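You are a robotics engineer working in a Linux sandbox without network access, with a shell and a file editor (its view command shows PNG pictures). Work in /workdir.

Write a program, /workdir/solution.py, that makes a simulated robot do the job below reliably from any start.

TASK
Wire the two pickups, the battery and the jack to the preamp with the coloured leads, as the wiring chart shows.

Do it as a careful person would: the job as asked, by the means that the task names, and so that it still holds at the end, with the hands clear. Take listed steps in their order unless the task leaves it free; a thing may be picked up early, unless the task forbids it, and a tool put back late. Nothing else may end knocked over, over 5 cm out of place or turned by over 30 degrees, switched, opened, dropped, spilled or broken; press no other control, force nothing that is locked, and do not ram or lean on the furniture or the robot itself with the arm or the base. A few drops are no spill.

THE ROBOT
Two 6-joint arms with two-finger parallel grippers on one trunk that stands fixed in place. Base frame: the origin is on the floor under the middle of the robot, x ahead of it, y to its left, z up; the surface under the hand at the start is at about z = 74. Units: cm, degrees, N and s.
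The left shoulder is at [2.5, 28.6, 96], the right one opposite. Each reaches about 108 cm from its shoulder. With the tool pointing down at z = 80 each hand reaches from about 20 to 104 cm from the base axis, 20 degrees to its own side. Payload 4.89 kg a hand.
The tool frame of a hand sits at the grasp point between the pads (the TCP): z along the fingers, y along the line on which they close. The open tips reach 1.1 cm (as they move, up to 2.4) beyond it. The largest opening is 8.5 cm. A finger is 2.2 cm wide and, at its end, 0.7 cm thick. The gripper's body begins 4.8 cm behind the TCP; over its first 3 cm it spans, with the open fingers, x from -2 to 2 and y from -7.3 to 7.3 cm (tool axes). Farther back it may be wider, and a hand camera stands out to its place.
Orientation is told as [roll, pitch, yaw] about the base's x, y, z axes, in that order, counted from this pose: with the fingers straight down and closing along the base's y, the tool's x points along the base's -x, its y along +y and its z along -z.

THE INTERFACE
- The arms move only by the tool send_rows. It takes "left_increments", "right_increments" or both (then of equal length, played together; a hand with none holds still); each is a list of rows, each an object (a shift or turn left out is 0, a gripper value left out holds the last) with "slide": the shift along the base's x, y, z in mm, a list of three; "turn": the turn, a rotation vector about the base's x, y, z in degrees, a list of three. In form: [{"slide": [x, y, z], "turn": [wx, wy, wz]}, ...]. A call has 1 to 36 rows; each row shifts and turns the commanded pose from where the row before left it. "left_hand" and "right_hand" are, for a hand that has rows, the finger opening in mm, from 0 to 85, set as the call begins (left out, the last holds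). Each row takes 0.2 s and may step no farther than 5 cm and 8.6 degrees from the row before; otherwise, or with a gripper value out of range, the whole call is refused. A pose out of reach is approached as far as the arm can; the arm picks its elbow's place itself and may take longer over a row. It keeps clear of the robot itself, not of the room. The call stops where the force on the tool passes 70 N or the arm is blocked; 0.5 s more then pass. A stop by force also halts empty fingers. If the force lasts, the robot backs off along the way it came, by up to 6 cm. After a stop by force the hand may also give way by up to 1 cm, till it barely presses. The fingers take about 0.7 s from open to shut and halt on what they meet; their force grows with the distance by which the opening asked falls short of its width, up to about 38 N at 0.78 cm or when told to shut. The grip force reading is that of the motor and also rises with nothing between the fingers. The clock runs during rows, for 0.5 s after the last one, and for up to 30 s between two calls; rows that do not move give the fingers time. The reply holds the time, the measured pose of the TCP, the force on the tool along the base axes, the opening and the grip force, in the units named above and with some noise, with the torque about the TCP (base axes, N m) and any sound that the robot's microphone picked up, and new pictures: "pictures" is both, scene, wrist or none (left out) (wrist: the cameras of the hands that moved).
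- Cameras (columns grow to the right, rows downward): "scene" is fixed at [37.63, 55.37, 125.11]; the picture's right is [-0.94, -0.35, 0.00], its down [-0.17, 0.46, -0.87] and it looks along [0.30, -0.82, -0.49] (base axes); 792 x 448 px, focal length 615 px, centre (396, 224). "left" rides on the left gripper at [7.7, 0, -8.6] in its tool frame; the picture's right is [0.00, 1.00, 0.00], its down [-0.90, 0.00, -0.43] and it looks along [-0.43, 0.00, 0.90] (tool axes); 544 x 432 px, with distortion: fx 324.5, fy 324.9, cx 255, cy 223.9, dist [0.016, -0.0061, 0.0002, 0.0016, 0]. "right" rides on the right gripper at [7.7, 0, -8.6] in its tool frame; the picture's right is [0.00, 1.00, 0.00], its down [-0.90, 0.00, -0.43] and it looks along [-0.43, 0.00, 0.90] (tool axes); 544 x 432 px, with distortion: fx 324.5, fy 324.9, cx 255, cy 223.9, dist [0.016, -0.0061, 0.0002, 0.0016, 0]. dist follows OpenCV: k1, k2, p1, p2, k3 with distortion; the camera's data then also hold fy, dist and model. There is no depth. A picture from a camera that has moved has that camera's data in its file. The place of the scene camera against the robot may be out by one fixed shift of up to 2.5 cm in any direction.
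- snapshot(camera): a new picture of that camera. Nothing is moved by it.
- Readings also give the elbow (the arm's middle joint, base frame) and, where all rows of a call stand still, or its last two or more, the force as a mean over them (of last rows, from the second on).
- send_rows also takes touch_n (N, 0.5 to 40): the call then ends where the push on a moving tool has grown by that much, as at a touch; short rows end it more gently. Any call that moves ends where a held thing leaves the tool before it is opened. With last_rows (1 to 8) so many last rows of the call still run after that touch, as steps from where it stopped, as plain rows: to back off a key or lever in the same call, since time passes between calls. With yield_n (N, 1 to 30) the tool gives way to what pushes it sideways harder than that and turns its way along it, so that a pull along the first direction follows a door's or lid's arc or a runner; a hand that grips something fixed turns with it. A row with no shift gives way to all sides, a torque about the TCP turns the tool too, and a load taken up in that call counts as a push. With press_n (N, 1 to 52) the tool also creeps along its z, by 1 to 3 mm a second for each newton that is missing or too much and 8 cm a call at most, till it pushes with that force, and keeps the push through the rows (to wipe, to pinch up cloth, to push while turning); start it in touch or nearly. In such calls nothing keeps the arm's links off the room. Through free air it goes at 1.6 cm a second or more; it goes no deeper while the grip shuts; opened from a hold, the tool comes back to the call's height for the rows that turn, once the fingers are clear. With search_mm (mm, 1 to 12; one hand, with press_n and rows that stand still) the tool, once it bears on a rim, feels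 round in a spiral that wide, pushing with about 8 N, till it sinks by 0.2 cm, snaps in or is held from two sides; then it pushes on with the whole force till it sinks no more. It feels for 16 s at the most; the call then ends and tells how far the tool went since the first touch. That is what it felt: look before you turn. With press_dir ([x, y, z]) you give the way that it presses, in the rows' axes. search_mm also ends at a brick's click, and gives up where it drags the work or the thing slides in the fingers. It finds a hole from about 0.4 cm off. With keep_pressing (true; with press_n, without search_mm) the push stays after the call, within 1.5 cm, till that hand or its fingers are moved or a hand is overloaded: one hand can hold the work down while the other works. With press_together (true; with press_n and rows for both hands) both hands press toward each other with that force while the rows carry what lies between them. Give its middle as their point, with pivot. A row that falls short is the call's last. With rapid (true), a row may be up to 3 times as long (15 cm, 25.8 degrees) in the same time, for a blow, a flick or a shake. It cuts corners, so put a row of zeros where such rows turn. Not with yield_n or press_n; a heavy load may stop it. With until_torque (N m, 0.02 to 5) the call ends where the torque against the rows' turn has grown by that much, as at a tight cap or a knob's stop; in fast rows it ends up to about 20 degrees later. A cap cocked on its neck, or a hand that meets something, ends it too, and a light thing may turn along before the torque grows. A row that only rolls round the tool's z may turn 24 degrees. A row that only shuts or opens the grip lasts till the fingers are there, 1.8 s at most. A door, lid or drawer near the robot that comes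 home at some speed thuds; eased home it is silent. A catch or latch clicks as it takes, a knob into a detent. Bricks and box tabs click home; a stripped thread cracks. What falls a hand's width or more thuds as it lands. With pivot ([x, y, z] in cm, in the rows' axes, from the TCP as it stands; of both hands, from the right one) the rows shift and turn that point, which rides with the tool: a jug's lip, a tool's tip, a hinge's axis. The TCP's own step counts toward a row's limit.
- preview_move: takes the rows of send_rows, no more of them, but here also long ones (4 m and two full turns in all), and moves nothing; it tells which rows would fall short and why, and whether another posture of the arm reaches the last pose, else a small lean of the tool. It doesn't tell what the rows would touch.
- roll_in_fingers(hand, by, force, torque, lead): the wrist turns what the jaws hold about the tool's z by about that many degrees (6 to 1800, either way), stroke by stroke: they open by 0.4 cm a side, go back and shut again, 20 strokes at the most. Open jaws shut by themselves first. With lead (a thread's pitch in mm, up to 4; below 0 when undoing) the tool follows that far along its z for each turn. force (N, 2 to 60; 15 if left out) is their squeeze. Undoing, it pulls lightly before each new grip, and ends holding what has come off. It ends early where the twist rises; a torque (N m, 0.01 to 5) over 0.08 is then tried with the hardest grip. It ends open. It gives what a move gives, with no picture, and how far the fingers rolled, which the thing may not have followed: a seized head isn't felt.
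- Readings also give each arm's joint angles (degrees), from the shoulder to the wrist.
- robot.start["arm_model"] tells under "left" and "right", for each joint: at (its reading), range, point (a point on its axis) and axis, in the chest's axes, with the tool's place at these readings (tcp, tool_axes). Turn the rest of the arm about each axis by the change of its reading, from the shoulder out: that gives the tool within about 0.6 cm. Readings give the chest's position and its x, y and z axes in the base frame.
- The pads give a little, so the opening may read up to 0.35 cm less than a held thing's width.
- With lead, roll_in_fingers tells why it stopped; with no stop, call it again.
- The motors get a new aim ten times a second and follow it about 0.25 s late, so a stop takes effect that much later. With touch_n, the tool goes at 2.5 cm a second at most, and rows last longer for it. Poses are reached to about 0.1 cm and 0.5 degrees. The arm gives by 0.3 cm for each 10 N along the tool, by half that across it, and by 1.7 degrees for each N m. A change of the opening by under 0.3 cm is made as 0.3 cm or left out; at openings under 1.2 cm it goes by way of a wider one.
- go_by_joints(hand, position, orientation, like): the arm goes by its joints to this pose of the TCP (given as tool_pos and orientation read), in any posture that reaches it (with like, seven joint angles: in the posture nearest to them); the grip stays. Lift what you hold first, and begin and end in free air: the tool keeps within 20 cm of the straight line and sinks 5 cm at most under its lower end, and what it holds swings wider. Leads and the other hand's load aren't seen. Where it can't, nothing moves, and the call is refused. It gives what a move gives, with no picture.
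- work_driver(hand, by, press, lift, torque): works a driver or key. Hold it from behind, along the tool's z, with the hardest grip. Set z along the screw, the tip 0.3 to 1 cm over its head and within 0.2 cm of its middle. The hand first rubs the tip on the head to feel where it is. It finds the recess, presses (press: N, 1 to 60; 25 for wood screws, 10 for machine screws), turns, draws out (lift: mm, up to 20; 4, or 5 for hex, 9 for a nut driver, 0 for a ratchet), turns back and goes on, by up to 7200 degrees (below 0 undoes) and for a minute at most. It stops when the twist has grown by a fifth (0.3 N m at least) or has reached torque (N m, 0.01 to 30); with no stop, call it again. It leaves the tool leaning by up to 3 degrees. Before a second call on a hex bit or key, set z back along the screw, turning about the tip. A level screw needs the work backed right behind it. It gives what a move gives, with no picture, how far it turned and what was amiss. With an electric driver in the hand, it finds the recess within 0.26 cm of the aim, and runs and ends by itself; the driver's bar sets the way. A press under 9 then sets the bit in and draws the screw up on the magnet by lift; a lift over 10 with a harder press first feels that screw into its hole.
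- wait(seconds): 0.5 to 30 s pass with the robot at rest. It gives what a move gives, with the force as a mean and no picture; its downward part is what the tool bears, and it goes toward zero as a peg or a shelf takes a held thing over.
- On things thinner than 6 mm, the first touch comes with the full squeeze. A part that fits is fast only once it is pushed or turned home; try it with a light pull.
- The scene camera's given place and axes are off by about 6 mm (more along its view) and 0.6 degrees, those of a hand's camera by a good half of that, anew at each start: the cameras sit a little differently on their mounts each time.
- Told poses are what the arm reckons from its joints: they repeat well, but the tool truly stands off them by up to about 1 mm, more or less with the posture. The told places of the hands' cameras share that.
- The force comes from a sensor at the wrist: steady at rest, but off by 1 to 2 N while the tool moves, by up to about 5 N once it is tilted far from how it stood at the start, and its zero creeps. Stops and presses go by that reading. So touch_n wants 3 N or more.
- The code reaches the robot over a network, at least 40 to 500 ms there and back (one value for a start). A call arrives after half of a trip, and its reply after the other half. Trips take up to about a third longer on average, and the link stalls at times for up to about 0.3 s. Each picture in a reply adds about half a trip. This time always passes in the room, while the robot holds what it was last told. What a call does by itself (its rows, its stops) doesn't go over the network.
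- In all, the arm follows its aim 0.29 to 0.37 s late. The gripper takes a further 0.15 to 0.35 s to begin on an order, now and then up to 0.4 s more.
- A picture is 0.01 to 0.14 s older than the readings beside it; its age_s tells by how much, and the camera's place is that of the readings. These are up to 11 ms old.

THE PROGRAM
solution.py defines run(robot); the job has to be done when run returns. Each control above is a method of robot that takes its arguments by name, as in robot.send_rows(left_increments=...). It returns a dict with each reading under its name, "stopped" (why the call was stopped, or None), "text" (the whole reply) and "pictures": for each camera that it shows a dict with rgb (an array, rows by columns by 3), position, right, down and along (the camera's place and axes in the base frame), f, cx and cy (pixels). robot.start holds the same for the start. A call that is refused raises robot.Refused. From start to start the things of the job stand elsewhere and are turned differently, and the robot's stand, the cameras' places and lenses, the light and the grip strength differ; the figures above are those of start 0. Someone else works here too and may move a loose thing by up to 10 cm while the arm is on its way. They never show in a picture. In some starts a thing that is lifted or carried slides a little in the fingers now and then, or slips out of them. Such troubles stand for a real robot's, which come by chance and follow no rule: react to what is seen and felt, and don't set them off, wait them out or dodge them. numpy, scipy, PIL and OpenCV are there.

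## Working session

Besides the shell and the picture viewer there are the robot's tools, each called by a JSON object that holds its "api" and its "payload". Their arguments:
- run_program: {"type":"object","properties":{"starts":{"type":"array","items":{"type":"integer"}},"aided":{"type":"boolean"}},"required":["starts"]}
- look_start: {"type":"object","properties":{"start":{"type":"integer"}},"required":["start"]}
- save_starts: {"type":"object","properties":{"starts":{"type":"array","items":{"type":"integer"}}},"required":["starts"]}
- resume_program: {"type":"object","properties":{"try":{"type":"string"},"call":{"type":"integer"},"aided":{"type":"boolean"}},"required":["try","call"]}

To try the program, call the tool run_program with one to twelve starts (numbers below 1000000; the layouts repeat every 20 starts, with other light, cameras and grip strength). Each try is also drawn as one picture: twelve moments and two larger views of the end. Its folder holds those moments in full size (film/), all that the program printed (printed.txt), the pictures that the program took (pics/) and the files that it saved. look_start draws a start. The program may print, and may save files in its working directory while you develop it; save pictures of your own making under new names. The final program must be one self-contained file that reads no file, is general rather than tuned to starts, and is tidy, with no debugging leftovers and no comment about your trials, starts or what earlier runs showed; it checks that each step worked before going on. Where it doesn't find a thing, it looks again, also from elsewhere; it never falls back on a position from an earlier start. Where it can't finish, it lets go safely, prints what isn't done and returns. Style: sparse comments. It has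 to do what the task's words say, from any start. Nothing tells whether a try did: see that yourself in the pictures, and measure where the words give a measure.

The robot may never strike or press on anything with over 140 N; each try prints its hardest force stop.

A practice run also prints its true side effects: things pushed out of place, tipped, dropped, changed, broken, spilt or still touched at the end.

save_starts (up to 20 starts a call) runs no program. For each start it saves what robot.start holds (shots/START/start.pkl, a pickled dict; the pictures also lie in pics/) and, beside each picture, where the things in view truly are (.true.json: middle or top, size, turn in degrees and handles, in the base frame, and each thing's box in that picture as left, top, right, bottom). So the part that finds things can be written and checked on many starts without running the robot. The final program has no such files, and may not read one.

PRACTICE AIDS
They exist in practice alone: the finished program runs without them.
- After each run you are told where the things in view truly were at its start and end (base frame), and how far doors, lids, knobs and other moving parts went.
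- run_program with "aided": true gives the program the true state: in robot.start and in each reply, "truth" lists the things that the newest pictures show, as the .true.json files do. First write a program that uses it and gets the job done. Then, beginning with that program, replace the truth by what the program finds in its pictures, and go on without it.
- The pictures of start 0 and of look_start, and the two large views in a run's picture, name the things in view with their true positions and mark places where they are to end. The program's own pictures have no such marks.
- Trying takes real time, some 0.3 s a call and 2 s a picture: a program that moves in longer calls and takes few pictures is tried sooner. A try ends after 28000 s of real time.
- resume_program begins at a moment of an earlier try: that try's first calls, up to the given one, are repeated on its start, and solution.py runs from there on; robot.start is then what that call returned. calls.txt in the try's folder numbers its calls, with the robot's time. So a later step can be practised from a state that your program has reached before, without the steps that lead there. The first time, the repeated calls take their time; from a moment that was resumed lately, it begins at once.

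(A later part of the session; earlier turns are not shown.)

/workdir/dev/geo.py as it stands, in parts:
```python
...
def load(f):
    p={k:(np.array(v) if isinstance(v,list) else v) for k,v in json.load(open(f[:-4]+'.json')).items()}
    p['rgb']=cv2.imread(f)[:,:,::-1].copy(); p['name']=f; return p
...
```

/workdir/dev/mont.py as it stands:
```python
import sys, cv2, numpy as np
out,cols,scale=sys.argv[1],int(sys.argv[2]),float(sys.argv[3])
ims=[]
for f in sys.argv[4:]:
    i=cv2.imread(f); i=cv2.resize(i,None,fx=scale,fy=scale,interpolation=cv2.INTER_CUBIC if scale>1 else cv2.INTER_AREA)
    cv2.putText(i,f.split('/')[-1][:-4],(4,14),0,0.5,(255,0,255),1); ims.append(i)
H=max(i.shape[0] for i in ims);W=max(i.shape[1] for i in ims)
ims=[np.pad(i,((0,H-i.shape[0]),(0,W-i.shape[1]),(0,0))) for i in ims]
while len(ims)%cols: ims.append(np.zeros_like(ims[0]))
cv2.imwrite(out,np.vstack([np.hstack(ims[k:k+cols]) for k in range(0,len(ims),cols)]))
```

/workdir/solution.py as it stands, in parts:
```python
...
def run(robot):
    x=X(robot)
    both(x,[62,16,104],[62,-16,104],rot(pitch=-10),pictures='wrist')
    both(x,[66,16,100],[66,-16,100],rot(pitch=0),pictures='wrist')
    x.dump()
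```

{"api": "run_program", "payload": {"starts": [0,1,2,3,4,5,6,7,8,9], "aided": true}}

```text
start 0: the program ran to its end; ended at 7 s after 2 calls; force stops 0; side effects: none; picture: runs/007_start0/film.png
truly, at the start (base frame, cm): green lead middle [58.4, -33.2, 74.2]; green plug middle [66.9, -25.9, 74.5], turned -62.0 degrees; green plug middle [69.2, -30.1, 74.5], turned -62.0 degrees; red lead middle [55.3, -16.5, 74.2]; red plug middle [66.3, -14.6, 74.5], turned -93.0 degrees; red plug middle [66.1, -19.4, 74.5], turned -93.0 degrees; yellow lead middle [48.1, 4.0, 74.2]; yellow plug middle [59.1, 5.9, 74.5], turned -93.0 degrees; yellow plug middle [58.8, 1.0, 74.5], turned -93.0 degrees; blue lead middle [60.7, 4.9, 74.2]; blue plug middle [71.7, 6.7, 74.5], turned -93.0 degrees; blue plug middle [71.5, 2.0, 74.5], turned -93.0 degrees; knurled ring nut middle [62.4, 23.5, 75.8], turned 90.0 degrees; knurled ring nut middle [66.8, 23.5, 75.8], turned 90.0 degrees; knurled ring nut middle [71.2, 23.5, 75.8], turned 90.0 degrees; hex jack nut middle [75.6, 23.5, 75.8], turned 90.0 degrees
truly, at the end (base frame, cm): green lead middle [58.4, -33.2, 74.2]; green plug middle [66.9, -25.9, 74.5], turned -62.0 degrees; green plug middle [69.2, -30.1, 74.5], turned -62.0 degrees; red lead middle [55.3, -16.5, 74.2]; red plug middle [66.3, -14.6, 74.5], turned -93.0 degrees; red plug middle [66.1, -19.4, 74.5], turned -93.0 degrees; yellow lead middle [48.1, 4.0, 74.2]; yellow plug middle [59.1, 5.9, 74.5], turned -93.0 degrees; yellow plug middle [58.8, 1.0, 74.5], turned -93.0 degrees; blue lead middle [60.7, 4.9, 74.2]; blue plug middle [71.7, 6.7, 74.5], turned -93.0 degrees; blue plug middle [71.5, 2.0, 74.5], turned -93.0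 degrees; knurled ring nut middle [66.8, 23.5, 75.8], turned 90.0 degrees; knurled ring nut middle [62.4, 23.5, 75.8], turned 90.0 degrees; knurled ring nut middle [71.2, 23.5, 75.8], turned 90.0 degrees; hex jack nut middle [75.6, 23.5, 75.8], turned 90.0 degrees

start 1: the program ran to its end; ended at 7 s after 2 calls; force stops 0; side effects: none; picture: runs/007_start1/film.png
truly, at the start (base frame, cm): green lead middle [44.3, -10.5, 74.3]; green plug middle [55.6, -11.5, 74.6], turned -109.0 degrees; green plug middle [53.9, -16.3, 74.5], turned -108.0 degrees; red lead middle [51.8, -8.6, 74.3]; red plug middle [61.4, -2.8, 74.5], turned -72.0 degrees; red plug middle [63.0, -7.4, 74.5], turned -71.0 degrees; yellow lead middle [52.4, 24.3, 74.2]; yellow plug middle [63.2, 21.3, 74.5], turned -118.0 degrees; yellow plug middle [60.9, 17.1, 74.5], turned -118.0 degrees; blue lead middle [50.3, 4.3, 74.2]; blue plug middle [60.9, 7.9, 74.5], turned -84.0 degrees; blue plug middle [61.4, 3.2, 74.5], turned -84.0 degrees; knurled ring nut middle [61.8, 33.5, 75.8], turned 90.0 degrees; knurled ring nut middle [57.4, 33.5, 75.8], turned 90.0 degrees; knurled ring nut middle [66.2, 33.5, 75.8], turned 90.0 degrees; hex jack nut middle [70.6, 33.5, 75.8], turned 90.0 degrees
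truly, at the end (base frame, cm): green lead middle [44.3, -10.5, 74.3]; green plug middle [55.6, -11.5, 74.6], turned -109.0 degrees; green plug middle [53.9, -16.3, 74.5], turned -108.0 degrees; red lead middle [51.8, -8.6, 74.3]; red plug middle [61.4, -2.8, 74.5], turned -72.0 degrees; red plug middle [63.0, -7.4, 74.5], turned -71.0 degrees; yellow lead middle [52.4, 24.3, 74.2]; yellow plug middle [63.2, 21.3, 74.5], turned -118.0 degrees; yellow plug middle [60.9, 17.1, 74.5], turned -118.0 degrees; blue lead middle [50.3, 4.3, 74.2]; blue plug middle [60.9, 7.9, 74.5], turned -84.0 degrees; blue plug middle [61.4, 3.2, 74.5], turned -84.0 degrees; knurled ring nut middle [66.2, 33.5, 75.8], turned 90.0 degrees; knurled ring nut middle [61.8, 33.5, 75.8], turned 90.0 degrees; hex jack nut middle [70.6, 33.5, 75.8], turned 90.0 degrees; knurled ring nut middle [57.4, 33.5, 75.8], turned 90.0 degrees

start 2: the program ran to its end; ended at 6 s after 2 calls; force stops 0; side effects: none; picture: runs/007_start2/film.png
truly, at the start (base frame, cm): green lead middle [57.2, -7.7, 74.2]; green plug middle [68.4, -7.0, 74.5], turned -99.0 degrees; green plug middle [67.7, -11.7, 74.5], turned -99.0 degrees; red lead middle [59.6, 5.9, 74.2]; red plug middle [70.2, 9.2, 74.5], turned -85.0 degrees; red plug middle [70.7, 4.4, 74.5], turned -85.0 degrees; yellow lead middle [50.7, 23.6, 74.3]; yellow plug middle [62.2, 25.3, 74.5], turned -95.0 degrees; yellow plug middle [61.0, 19.9, 74.5], turned -91.0 degrees; blue lead middle [60.2, 19.3, 74.2]; blue plug middle [71.1, 21.6, 74.5], turned -91.0 degrees; blue plug middle [71.2, 16.8, 74.5], turned -90.0 degrees; knurled ring nut middle [62.4, 43.5, 75.8], turned 90.0 degrees; knurled ring nut middle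 [66.8, 43.5, 75.8], turned 90.0 degrees; brass washer middle [62.4, 49.1, 75.7], turned 90.0 degrees; brass washer middle [66.8, 49.1, 75.7], turned 90.0 degrees
truly, at the end (base frame, cm): green lead middle [57.2, -7.7, 74.2]; green plug middle [68.4, -7.0, 74.5], turned -99.0 degrees; green plug middle [67.7, -11.7, 74.5], turned -99.0 degrees; red lead middle [59.6, 5.9, 74.2]; red plug middle [70.2, 9.2, 74.5], turned -85.0 degrees; red plug middle [70.7, 4.4, 74.5], turned -85.0 degrees; yellow lead middle [50.7, 23.6, 74.3]; yellow plug middle [62.2, 25.3, 74.5], turned -95.0 degrees; yellow plug middle [61.0, 19.9, 74.5], turned -91.0 degrees; blue lead middle [60.2, 19.3, 74.2]; blue plug middle [71.1, 21.6, 74.5], turned -91.0 degrees; blue plug middle [71.2, 16.8, 74.5], turned -90.0 degrees; wiring chart middle [94.4, 9.9, 87.3], turned -87.0 degrees; knurled ring nut middle [66.8, 43.5, 75.8], turned 90.0 degrees; knurled ring nut middle [62.4, 43.5, 75.8], turned 90.0 degrees; knurled ring nut middle [71.2, 43.5, 75.8], turned 90.0 degrees

start 3: the program ran to its end; ended at 7 s after 2 calls; force stops 0; side effects: none; picture: runs/007_start3/film.png
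truly, at the start (base frame, cm): green lead middle [58.9, -13.8, 74.2]; green plug middle [69.6, -10.6, 74.5], turned -86.0 degrees; green plug middle [70.0, -15.4, 74.5], turned -86.0 degrees; red lead middle [63.5, 2.7, 74.2]; red plug middle [74.5, 0.6, 74.5], turned -113.0 degrees; red plug middle [72.6, -3.8, 74.5], turned -113.0 degrees; yellow lead middle [57.1, 20.5, 74.2]; yellow plug middle [68.3, 20.5, 74.5], turned -102.0 degrees; yellow plug middle [67.3, 15.8, 74.5], turned -102.0 degrees; blue lead middle [57.8, 10.6, 74.2]; blue plug middle [69.0, 10.9, 74.5], turned -100.0 degrees; blue plug middle [68.1, 6.2, 74.5], turned -103.0 degrees; knurled ring nut middle [67.4, 38.5, 75.8], turned 90.0 degrees; knurled ring nut middle [71.8, 38.5, 75.8], turned 90.0 degrees; knurled ring nut middle [76.2, 38.5, 75.8], turned 90.0 degrees; brass washer middle [67.4, 44.1, 75.7], turned 90.0 degrees
truly, at the end (base frame, cm): green lead middle [58.9, -13.8, 74.2]; green plug middle [69.6, -10.6, 74.5], turned -86.0 degrees; green plug middle [70.0, -15.4, 74.5], turned -86.0 degrees; red lead middle [63.5, 2.7, 74.2]; red plug middle [74.5, 0.6, 74.5], turned -113.0 degrees; red plug middle [72.6, -3.8, 74.5], turned -113.0 degrees; yellow lead middle [57.1, 20.5, 74.2]; yellow plug middle [68.3, 20.5, 74.5], turned -102.0 degrees; yellow plug middle [67.3, 15.8, 74.5], turned -102.0 degrees; blue lead middle [57.8, 10.6, 74.2]; blue plug middle [69.0, 10.9, 74.5], turned -100.0 degrees; blue plug middle [68.1, 6.2, 74.5], turned -103.0 degrees; knurled ring nut middle [67.4, 38.5, 75.8], turned 90.0 degrees; knurled ring nut middle [71.8, 38.5, 75.8], turned 90.0 degrees; knurled ring nut middle [76.2, 38.5, 75.8], turned 90.0 degrees; hex jack nut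 middle [80.6, 38.5, 75.8], turned 90.0 degrees

start 4: the program ran to its end; ended at 6 s after 2 calls; force stops 0; side effects: none; picture: runs/007_start4/film.png
truly, at the start (base frame, cm): green lead middle [58.6, -9.3, 74.2]; green plug middle [69.8, -10.1, 74.5], turned -106.0 degrees; green plug middle [68.5, -14.7, 74.5], turned -106.0 degrees; red lead middle [60.8, 1.9, 74.2]; red plug middle [71.8, 3.9, 74.5], turned -92.0 degrees; red plug middle [71.6, -0.9, 74.5], turned -92.0 degrees; yellow lead middle [64.3, 19.7, 74.2]; yellow plug middle [75.2, 22.2, 74.5], turned -89.0 degrees; yellow plug middle [75.3, 17.4, 74.5], turned -89.0 degrees; blue lead middle [60.3, 10.8, 74.2]; blue plug middle [71.2, 13.4, 74.5], turned -89.0 degrees; blue plug middle [71.3, 8.6, 74.5], turned -89.0 degrees; knurled ring nut middle [67.4, 38.5, 75.8], turned 90.0 degrees; brass washer middle [67.4, 44.1, 75.7], turned 90.0 degrees; knurled ring nut middle [71.8, 38.5, 75.8], turned 90.0 degrees; brass washer middle [71.8, 44.1, 75.7], turned 90.0 degrees
truly, at the end (base frame, cm): green lead middle [58.6, -9.3, 74.2]; green plug middle [69.8, -10.1, 74.5], turned -106.0 degrees; green plug middle [68.5, -14.7, 74.5], turned -106.0 degrees; red lead middle [60.8, 1.9, 74.2]; red plug middle [71.8, 3.9, 74.5], turned -92.0 degrees; red plug middle [71.6, -0.9, 74.5], turned -92.0 degrees; yellow lead middle [64.3, 19.7, 74.2]; yellow plug middle [75.2, 22.2, 74.5], turned -89.0 degrees; yellow plug middle [75.3, 17.4, 74.5], turned -89.0 degrees; blue lead middle [60.3, 10.8, 74.2]; blue plug middle [71.2, 13.4, 74.5], turned -89.0 degrees; blue plug middle [71.3, 8.6, 74.5], turned -89.0 degrees; knurled ring nut middle [67.4, 38.5, 75.8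], turned 90.0 degrees; knurled ring nut middle [71.8, 38.5, 75.8], turned 90.0 degrees; knurled ring nut middle [76.2, 38.5, 75.8], turned 90.0 degrees; hex jack nut middle [80.6, 38.5, 75.8], turned 90.0 degrees

start 5: the program ran to its end; ended at 7 s after 2 calls; force stops 0; side effects: none; picture: runs/007_start5/film.png
truly, at the start (base frame, cm): green lead middle [62.8, -31.2, 74.2]; green plug middle [71.5, -24.2, 74.5], turned -64.0 degrees; green plug middle [73.7, -28.5, 74.5], turned -64.0 degrees; red lead middle [61.1, -16.2, 74.2]; red plug middle [71.2, -11.4, 74.5], turned -77.0 degrees; red plug middle [72.3, -16.1, 74.5], turned -77.0 degrees; yellow lead middle [59.6, 14.5, 74.2]; yellow plug middle [70.7, 14.0, 74.5], turned -105.0 degrees; yellow plug middle [69.5, 9.3, 74.5], turned -105.0 degrees; blue lead middle [63.9, 5.5, 74.2]; blue plug middle [74.4, 1.7, 74.5], turned -122.0 degrees; blue plug middle [71.9, -2.4, 74.5], turned -122.0 degrees; knurled ring nut middle [67.4, 28.5, 75.8], turned 90.0 degrees; knurled ring nut middle [71.8, 28.5, 75.8], turned 90.0 degrees; brass washer middle [67.4, 34.1, 75.7], turned 90.0 degrees; knurled ring nut middle [76.2, 28.5, 75.8], turned 90.0 degrees
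truly, at the end (base frame, cm): green lead middle [62.8, -31.2, 74.2]; green plug middle [71.5, -24.2, 74.5], turned -64.0 degrees; green plug middle [73.7, -28.5, 74.5], turned -64.0 degrees; red lead middle [61.1, -16.2, 74.2]; red plug middle [71.2, -11.4, 74.5], turned -77.0 degrees; red plug middle [72.3, -16.1, 74.5], turned -77.0 degrees; yellow lead middle [59.6, 14.5, 74.2]; yellow plug middle [70.7, 14.0, 74.5], turned -105.0 degrees; yellow plug middle [69.5, 9.3, 74.5], turned -105.0 degrees; blue lead middle [63.9, 5.5, 74.2]; blue plug middle [74.4, 1.7, 74.5], turned -122.0 degrees; blue plug middle [71.9, -2.4, 74.5], turned -122.0 degrees; knurled ring nut middle [67.4, 28.5, 75.8], turned 90.0 degrees; knurled ring nut middle [71.8, 28.5, 75.8], turned 90.0 degrees; knurled ring nut middle [76.2, 28.5, 75.8], turned 90.0 degrees; brass washer middle [67.4, 34.1, 75.7], turned 90.0 degrees

start 6: the program ran to its end; ended at 6 s after 2 calls; force stops 0; side effects: none; picture: runs/007_start6/film.png
truly, at the start (base frame, cm): green lead middle [55.0, -19.4, 74.2]; green plug middle [64.6, -13.6, 74.5], turned -71.0 degrees; green plug middle [66.1, -18.2, 74.5], turned -71.0 degrees; red lead middle [59.7, -0.8, 74.2]; red plug middle [71.7, -2.2, 74.5], turned -105.0 degrees; red plug middle [68.5, -5.3, 74.5], turned -94.0 degrees; yellow lead middle [57.2, 18.1, 74.2]; yellow plug middle [68.2, 16.7, 74.5], turned -110.0 degrees; yellow plug middle [66.6, 12.2, 74.5], turned -110.0 degrees; blue lead middle [60.1, 4.0, 74.4]; blue plug middle [70.4, 7.9, 74.5], turned -80.0 degrees; blue plug middle [71.3, 3.8, 74.5], turned -85.0 degrees; knurled ring nut middle [66.8, 33.5, 75.8], turned 90.0 degrees; knurled ring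 nut middle [62.4, 33.5, 75.8], turned 90.0 degrees; knurled ring nut middle [71.2, 33.5, 75.8], turned 90.0 degrees; brass washer middle [66.8, 39.1, 75.7], turned 90.0 degrees
truly, at the end (base frame, cm): green lead middle [55.0, -19.4, 74.2]; green plug middle [64.6, -13.6, 74.5], turned -71.0 degrees; green plug middle [66.1, -18.2, 74.5], turned -71.0 degrees; red lead middle [59.7, -0.8, 74.2]; red plug middle [71.7, -2.2, 74.5], turned -105.0 degrees; red plug middle [68.5, -5.3, 74.5], turned -94.0 degrees; yellow lead middle [57.2, 18.1, 74.2]; yellow plug middle [68.2, 16.7, 74.5], turned -110.0 degrees; yellow plug middle [66.6, 12.2, 74.5], turned -110.0 degrees; blue lead middle [60.1, 4.0, 74.4]; blue plug middle [70.4, 7.9, 74.5], turned -80.0 degrees; blue plug middle [71.3, 3.8, 74.5], turned -85.0 degrees; knurled ring nut middle [66.8, 33.5, 75.8], turned 90.0 degrees; knurled ring nut middle [62.4, 33.5, 75.8], turned 90.0 degrees; knurled ring nut middle [71.2, 33.5, 75.8], turned 90.0 degrees; hex jack nut middle [75.6, 33.5, 75.8], turned 90.0 degrees

start 7: the program ran to its end; ended at 7 s after 2 calls; force stops 0; side effects: none; picture: runs/007_start7/film.png
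truly, at the start (base frame, cm): green lead middle [59.6, -6.9, 74.2]; green plug middle [70.4, -10.0, 74.5], turned -119.0 degrees; green plug middle [68.1, -14.2, 74.5], turned -119.0 degrees; red lead middle [58.1, 11.2, 74.3]; red plug middle [68.4, 7.0, 74.5], turned -122.0 degrees; red plug middle [65.8, 2.9, 74.5], turned -126.0 degrees; yellow lead middle [48.4, 22.7, 74.2]; yellow plug middle [59.2, 25.5, 74.5], turned -88.0 degrees; yellow plug middle [59.4, 20.8, 74.5], turned -88.0 degrees; blue lead middle [59.2, 17.4, 74.3]; blue plug middle [69.8, 21.2, 74.5], turned -81.0 degrees; blue plug middle [70.4, 16.5, 74.5], turned -86.0 degrees; knurled ring nut middle [62.4, 43.5, 75.8], turned 90.0 degrees; brass washer middle [62.4, 49.1, 75.7], turned 90.0 degrees; knurled ring nut middle [66.8, 43.5, 75.8], turned 90.0 degrees; brass washer middle [66.8, 49.1, 75.7], turned 90.0 degrees
truly, at the end (base frame, cm): green lead middle [59.6, -6.9, 74.2]; green plug middle [70.4, -10.0, 74.5], turned -119.0 degrees; green plug middle [68.1, -14.2, 74.5], turned -119.0 degrees; red lead middle [58.1, 11.2, 74.3]; red plug middle [68.4, 7.0, 74.5], turned -122.0 degrees; red plug middle [65.8, 2.9, 74.5], turned -126.0 degrees; yellow lead middle [48.4, 22.7, 74.2]; yellow plug middle [59.2, 25.5, 74.5], turned -88.0 degrees; yellow plug middle [59.4, 20.8, 74.5], turned -88.0 degrees; blue lead middle [59.2, 17.4, 74.3]; blue plug middle [69.8, 21.2, 74.5], turned -81.0 degrees; blue plug middle [70.4, 16.5, 74.5], turned -86.0 degrees; wiring chart middle [94.8, 14.5, 87.3], turned -89.0 degrees; knurled ring nut middle [66.8, 43.5, 75.8], turned 90.0 degrees; knurled ring nut middle [62.4, 43.5, 75.8], turned 90.0 degrees; knurled ring nut middle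 [71.2, 43.5, 75.8], turned 90.0 degrees

start 8: the program ran to its end; ended at 6 s after 2 calls; force stops 0; side effects: none; picture: runs/007_start8/film.png
truly, at the start (base frame, cm): green lead middle [60.5, -12.3, 74.2]; green plug middle [71.7, -12.6, 74.5], turned -104.0 degrees; green plug middle [70.6, -17.3, 74.5], turned -104.0 degrees; red lead middle [61.1, 0.3, 74.4]; red plug middle [72.1, -1.6, 74.5], turned -108.0 degrees; red plug middle [70.7, -5.1, 74.5], turned -108.0 degrees; yellow lead middle [60.7, 19.7, 74.2]; yellow plug middle [71.3, 16.4, 74.5], turned -120.0 degrees; yellow plug middle [68.9, 12.2, 74.5], turned -120.0 degrees; blue lead middle [64.1, 5.1, 74.2]; blue plug middle [74.9, 7.6, 74.5], turned -88.0 degrees; blue plug middle [75.1, 2.8, 74.5], turned -94.0 degrees; knurled ring nut middle [67.4, 33.5, 75.8], turned 90.0 degrees; brass washer middle [67.4, 39.1, 75.7], turned 90.0 degrees; knurled ring nut middle [71.8, 33.5, 75.8], turned 90.0 degrees; brass washer middle [71.8, 39.1, 75.7], turned 90.0 degrees
truly, at the end (base frame, cm): green lead middle [60.5, -12.3, 74.2]; green plug middle [71.7, -12.6, 74.5], turned -104.0 degrees; green plug middle [70.6, -17.3, 74.5], turned -104.0 degrees; red lead middle [61.1, 0.3, 74.4]; red plug middle [72.1, -1.6, 74.5], turned -108.0 degrees; red plug middle [70.7, -5.1, 74.5], turned -108.0 degrees; yellow lead middle [60.7, 19.7, 74.2]; yellow plug middle [71.3, 16.4, 74.5], turned -120.0 degrees; yellow plug middle [68.9, 12.2, 74.5], turned -120.0 degrees; blue lead middle [64.1, 5.1, 74.2]; blue plug middle [74.9, 7.6, 74.5], turned -88.0 degrees; blue plug middle [75.1, 2.8, 74.5], turned -94.0 degrees; knurled ring nut middle [67.4, 33.5, 75.8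], turned 90.0 degrees; knurled ring nut middle [71.8, 33.5, 75.8], turned 90.0 degrees; knurled ring nut middle [76.2, 33.5, 75.8], turned 90.0 degrees; hex jack nut middle [80.6, 33.5, 75.8], turned 90.0 degrees

start 9: the program ran to its end; ended at 6 s after 2 calls; force stops 0; side effects: none; picture: runs/007_start9/film.png
truly, at the start (base frame, cm): green lead middle [55.2, -20.4, 74.2]; green plug middle [65.4, -15.9, 74.5], turned -79.0 degrees; green plug middle [66.4, -20.6, 74.5], turned -79.0 degrees; red lead middle [55.1, -4.8, 74.2]; red plug middle [63.7, 2.3, 74.5], turned -63.0 degrees; red plug middle [65.9, -1.9, 74.5], turned -63.0 degrees; yellow lead middle [49.1, 21.3, 74.2]; yellow plug middle [58.8, 26.8, 74.5], turned -73.0 degrees; yellow plug middle [60.2, 22.2, 74.5], turned -73.0 degrees; blue lead middle [53.8, 12.6, 74.2]; blue plug middle [65.0, 13.9, 74.5], turned -95.0 degrees; blue plug middle [64.5, 9.2, 74.5], turned -95.0 degrees; knurled ring nut middle [57.4, 38.5, 75.8], turned 90.0 degrees; knurled ring nut middle [61.8, 38.5, 75.8], turned 90.0 degrees; brass washer middle [57.4, 44.1, 75.7], turned 90.0 degrees; brass washer middle [61.8, 44.1, 75.7], turned 90.0 degrees
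truly, at the end (base frame, cm): green lead middle [55.2, -20.4, 74.2]; green plug middle [65.4, -15.9, 74.5], turned -79.0 degrees; green plug middle [66.4, -20.6, 74.5], turned -79.0 degrees; red lead middle [55.1, -4.8, 74.2]; red plug middle [63.7, 2.3, 74.5], turned -63.0 degrees; red plug middle [65.9, -1.9, 74.5], turned -63.0 degrees; yellow lead middle [49.1, 21.3, 74.2]; yellow plug middle [58.8, 26.8, 74.5], turned -73.0 degrees; yellow plug middle [60.2, 22.2, 74.5], turned -73.0 degrees; blue lead middle [53.8, 12.6, 74.2]; blue plug middle [65.0, 13.9, 74.5], turned -95.0 degrees; blue plug middle [64.5, 9.2, 74.5], turned -95.0 degrees; wiring chart middle [89.4, 5.0, 87.3], turned -90.0 degrees; knurled ring nut middle [66.2, 38.5, 75.8], turned 90.0 degrees; knurled ring nut middle [61.8, 38.5, 75.8], turned 90.0 degrees; hex jack nut middle [70.6, 38.5, 75.8], turned 90.0 degrees
```

```bash
cd /workdir; ls runs
```

```text
002_start0
003_start0
004_start0
005_start0
006_start0
007_start0
007_start1
007_start2
007_start3
007_start4
007_start5
007_start6
007_start7
007_start8
007_start9
```

```bash
cd /workdir; python3 dev/mont.py tmp/a.png 4 0.85 $(for s in 0 1 3 5 6 9; do ls runs/007_start$s/pics/*t.png | grep -v 000_ | head -2; done)
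```

```text
(no output)
```

View /workdir/tmp/a.png

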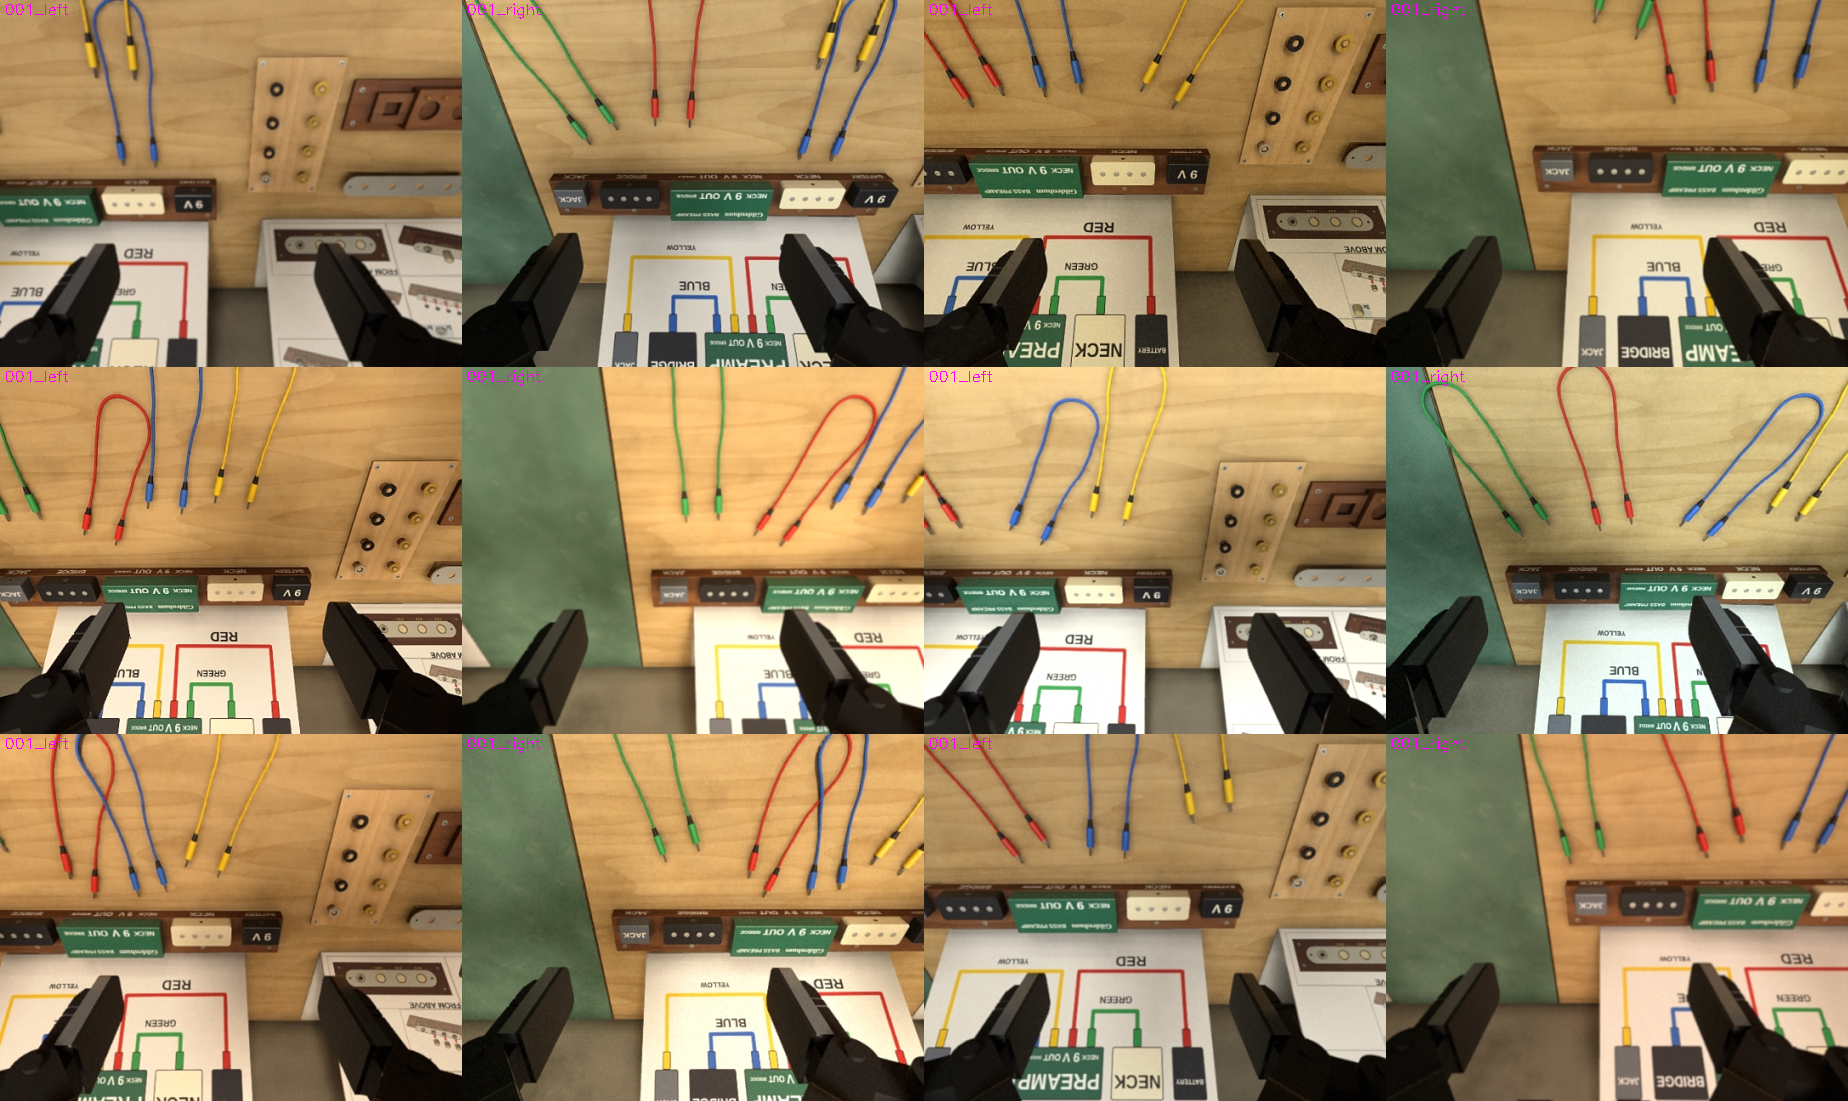

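{"api": "save_starts", "payload": {"starts": [20,21,22,23,24,25,26,27,28,29,30,31,32,33,34,35,36,37,38,39]}}

```text
shots/20: start.pkl, pics/000_scene.true.json, pics/000_right.true.json, pics/000_left.true.json
shots/21: start.pkl, pics/000_scene.true.json, pics/000_right.true.json, pics/000_left.true.json
shots/22: start.pkl, pics/000_scene.true.json, pics/000_right.true.json, pics/000_left.true.json
shots/23: start.pkl, pics/000_scene.true.json, pics/000_right.true.json, pics/000_left.true.json
shots/24: start.pkl, pics/000_scene.true.json, pics/000_right.true.json, pics/000_left.true.json
shots/25: start.pkl, pics/000_scene.true.json, pics/000_right.true.json, pics/000_left.true.json
shots/26: start.pkl, pics/000_scene.true.json, pics/000_right.true.json, pics/000_left.true.json
shots/27: start.pkl, pics/000_scene.true.json, pics/000_right.true.json, pics/000_left.true.json
shots/28: start.pkl, pics/000_scene.true.json, pics/000_right.true.json, pics/000_left.true.json
shots/29: start.pkl, pics/000_scene.true.json, pics/000_right.true.json, pics/000_left.true.json
shots/30: start.pkl, pics/000_scene.true.json, pics/000_right.true.json, pics/000_left.true.json
shots/31: start.pkl, pics/000_scene.true.json, pics/000_right.true.json, pics/000_left.true.json
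shots/32: start.pkl, pics/000_scene.true.json, pics/000_right.true.json, pics/000_left.true.json
shots/33: start.pkl, pics/000_scene.true.json, pics/000_right.true.json, pics/000_left.true.json
shots/34: start.pkl, pics/000_scene.true.json, pics/000_right.true.json, pics/000_left.true.json
shots/35: start.pkl, pics/000_scene.true.json, pics/000_right.true.json, pics/000_left.true.json
shots/36: start.pkl, pics/000_scene.true.json, pics/000_right.true.json, pics/000_left.true.json
shots/37: start.pkl, pics/000_scene.true.json, pics/000_right.true.json, pics/000_left.true.json
shots/38: start.pkl, pics/000_scene.true.json, pics/000_right.true.json, pics/000_left.true.json
shots/39: start.pkl, pics/000_scene.true.json, pics/000_right.true.json, pics/000_left.true.json
```

{"api": "save_starts", "payload": {"starts": [40,41,42,43,44,45,46,47,48,49,50,51,52,53,54,55,56,57,58,59]}}

```text
shots/40: start.pkl, pics/000_scene.true.json, pics/000_right.true.json, pics/000_left.true.json
shots/41: start.pkl, pics/000_scene.true.json, pics/000_right.true.json, pics/000_left.true.json
shots/42: start.pkl, pics/000_scene.true.json, pics/000_right.true.json, pics/000_left.true.json
shots/43: start.pkl, pics/000_scene.true.json, pics/000_right.true.json, pics/000_left.true.json
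shots/44: start.pkl, pics/000_scene.true.json, pics/000_right.true.json, pics/000_left.true.json
shots/45: start.pkl, pics/000_scene.true.json, pics/000_right.true.json, pics/000_left.true.json
shots/46: start.pkl, pics/000_scene.true.json, pics/000_right.true.json, pics/000_left.true.json
shots/47: start.pkl, pics/000_scene.true.json, pics/000_right.true.json, pics/000_left.true.json
shots/48: start.pkl, pics/000_scene.true.json, pics/000_right.true.json, pics/000_left.true.json
shots/49: start.pkl, pics/000_scene.true.json, pics/000_right.true.json, pics/000_left.true.json
shots/50: start.pkl, pics/000_scene.true.json, pics/000_right.true.json, pics/000_left.true.json
shots/51: start.pkl, pics/000_scene.true.json, pics/000_right.true.json, pics/000_left.true.json
shots/52: start.pkl, pics/000_scene.true.json, pics/000_right.true.json, pics/000_left.true.json
shots/53: start.pkl, pics/000_scene.true.json, pics/000_right.true.json, pics/000_left.true.json
shots/54: start.pkl, pics/000_scene.true.json, pics/000_right.true.json, pics/000_left.true.json
shots/55: start.pkl, pics/000_scene.true.json, pics/000_right.true.json, pics/000_left.true.json
shots/56: start.pkl, pics/000_scene.true.json, pics/000_right.true.json, pics/000_left.true.json
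shots/57: start.pkl, pics/000_scene.true.json, pics/000_right.true.json, pics/000_left.true.json
shots/58: start.pkl, pics/000_scene.true.json, pics/000_right.true.json, pics/000_left.true.json
shots/59: start.pkl, pics/000_scene.true.json, pics/000_right.true.json, pics/000_left.true.json
```

```bash
cd /workdir; cat > dev/col.py <<'EOF'
import sys; sys.path.insert(0,'dev')
from geo import *
import collections
D=collections.defaultdict(list);B={}
for s in range(60):
    for h in ('left','right'):
        f=f'shots/{s}/pics/000_{h}.png';p=load(f);T=json.load(open(f[:-4]+'.true.json'))['things']
        for t in T:
            if t['name']=='knurled ring nut': B.setdefault(s%20,set()).add(tuple(t['centre'][:2]))
            if 'plug' in t['name'] and 'box' in t:
                l,tp,r,b=t['box']
                if l<5 or r>538 or tp<5 or b>265: continue
                u,v=(l+r)//2,(tp+b)//2
                c=p['rgb'][v-1:v+2,u-1:u+2].reshape(-1,3).mean(0)
                bg=np.median(p['rgb'][max(v-25,0):v+25,max(u-25,0):u+25].reshape(-1,3),0)
                D[t['name']].append(np.r_[c,bg,s])
np.set_printoptions(precision=2,suppress=True,linewidth=200)
for k,v in D.items():
    v=np.array(v);L=np.log((v[:,:3]+8)/(v[:,3:6]+8))
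    print(k,len(v))
    for n,a in (('rgb',v[:,:3]),('bg',v[:,3:6]),('r-g,b-g,g',np.c_[L[:,0]-L[:,1],L[:,2]-L[:,1],L[:,1]])):
        print('  ',n,*np.percentile(a,[0,5,50,95,100],axis=0).T)
print({k:(min(x for x,y in v),list(v)[0][1]-33.5) for k,v in sorted(B.items())})
EOF
python3 dev/col.py; python3 - <<'EOF'
import json
for s in (1,21,41):
    print([t['centre'] for t in json.load(open(f'/workdir/shots/{s}/pics/000_scene.true.json'))['things'] if 'plug' in t['name']][:4], json.load(open(f'/workdir/shots/{s}/pics/000_left.json'))['f'])
EOF
```

```text
yellow plug 118
   rgb [ 49.   204.87 247.44 255.   255.  ] [ 38.11 162.43 201.17 246.39 254.44] [  5.11  32.87  51.94  99.77 112.11]
   bg [ 37.   159.   198.   252.15 255.  ] [ 28.   125.   161.   204.07 210.  ] [ 14.   78.  101.  137.3 143. ]
   r-g,b-g,g [-0.2  -0.16 -0.03  0.01  0.02] [-1.2  -1.09 -0.8  -0.39 -0.27] [0.12 0.17 0.23 0.27 0.31]
blue plug 156
   rgb [  6.89  50.67  70.11  98.06 110.78] [ 15.44  86.19 108.78 138.22 151.33] [ 34.   148.69 179.78 222.11 243.  ]
   bg [ 37.   160.   197.   246.75 255.  ] [ 29.   130.   157.5  200.25 207.  ] [ 16.    82.75 104.   133.   144.  ]
   r-g,b-g,g [-0.76 -0.7  -0.64 -0.51 -0.47] [0.75 0.8  0.88 0.93 1.06] [-0.52 -0.45 -0.36 -0.25 -0.17]
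green plug 104
   rgb [  8.11  54.94  79.72 100.99 113.33] [ 29.89 135.92 167.33 199.19 210.56] [ 10.11  64.3   89.   115.2  121.44]
   bg [ 38.   166.   196.   247.85 255.  ] [ 29.  134.  161.  197.7 208. ] [ 15.   83.  105.5 127.  133. ]
   r-g,b-g,g [-1.08 -1.03 -0.92 -0.78 -0.74] [-0.26 -0.23 -0.18 -0.1  -0.07] [-0.09 -0.04  0.02  0.08  0.13]
red plug 139
   rgb [ 40.89 174.38 215.44 250.92 253.67] [  3.56  48.52  67.33  94.28 112.78] [  2.89  35.2   55.67  82.43 102.22]
   bg [ 38.  164.7 197.  240.1 247. ] [ 29.  129.9 158.  194.  202. ] [ 15.   80.  104.  127.4 140. ]
   r-g,b-g,g [0.55 0.66 0.86 1.06 1.22] [0.14 0.18 0.24 0.29 0.42] [-1.16 -1.06 -0.79 -0.57 -0.43]
{0: (62.4, -10.0), 1: (57.4, 0.0), 2: (62.4, 10.0), 3: (67.4, 5.0), 4: (67.4, 5.0), 5: (67.4, -5.0), 6: (62.4, 0.0), 7: (62.4, 10.0), 8: (67.4, 0.0), 9: (57.4, 5.0), 10: (72.4, 0.0), 11: (62.4, -5.0), 12: (67.4, -10.0), 13: (67.4, 5.0), 14: (67.4, -5.0), 15: (62.4, -5.0), 16: (57.4, 5.0), 17: (62.4, -5.0), 18: (62.4, 10.0), 19: (62.4, 0.0)}
[[55.6, -11.5, 74.6], [53.9, -16.3, 74.5], [61.4, -2.8, 74.5], [63.0, -7.4, 74.5]] 324.5
[[55.6, -11.5, 74.6], [53.9, -16.3, 74.5], [61.4, -2.8, 74.5], [63.0, -7.4, 74.5]] 324.5
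[[55.6, -11.5, 74.6], [53.9, -16.3, 74.5], [61.4, -2.8, 74.5], [63.0, -7.4, 74.5]] 324.5
```

```bash
cd /workdir; python3 - <<'EOF'
import cv2, numpy as np, subprocess
R=[]
for s in range(60):
    for h in ('left','right'):
        f=f'shots/{s}/pics/000_{h}.png';i=cv2.imread(f).astype(np.float32)
        g=i.mean(2)
        sharp=np.percentile(np.abs(cv2.Sobel(cv2.GaussianBlur(g,(0,0),.6),-1,1,0)),99.8)/np.percentile(g,90)
        noise=np.median(np.abs(g-cv2.GaussianBlur(g,(0,0),1.5)))/np.percentile(g,90)
        R.append((np.percentile(g[:260],75),sharp,noise,f))
sel=[]
for k,rev,n in ((0,False,3),(0,True,2),(1,False,2),(2,True,1)):
    z=sorted(R,key=lambda r:r[k],reverse=rev)
    print([ (round(float(r[k]),3),r[3][6:8]+r[3][-9:-4]) for r in z[:6]])
    sel+=[r[3] for r in z[:n]]
subprocess.run(['python3','dev/mont.py','tmp/a.png','4','0.85']+sel)
EOF
```

```text
[(30.0, '38right'), (127.0, '18_left'), (127.333, '21right'), (131.0, '57_left'), (132.0, '24_left'), (132.667, '44_left')]
[(207.667, '59_left'), (204.0, '32right'), (202.333, '39right'), (202.0, '58_left'), (201.333, '32_left'), (200.333, '47right')]
[(1.586, '57right'), (1.761, '56right'), (1.788, '41right'), (1.788, '39right'), (1.796, '3/right'), (1.82, '50right')]
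[(0.026, '38right'), (0.013, '18_left'), (0.012, '1/_left'), (0.011, '7/_left'), (0.011, '23_left'), (0.011, '24_left')]
```

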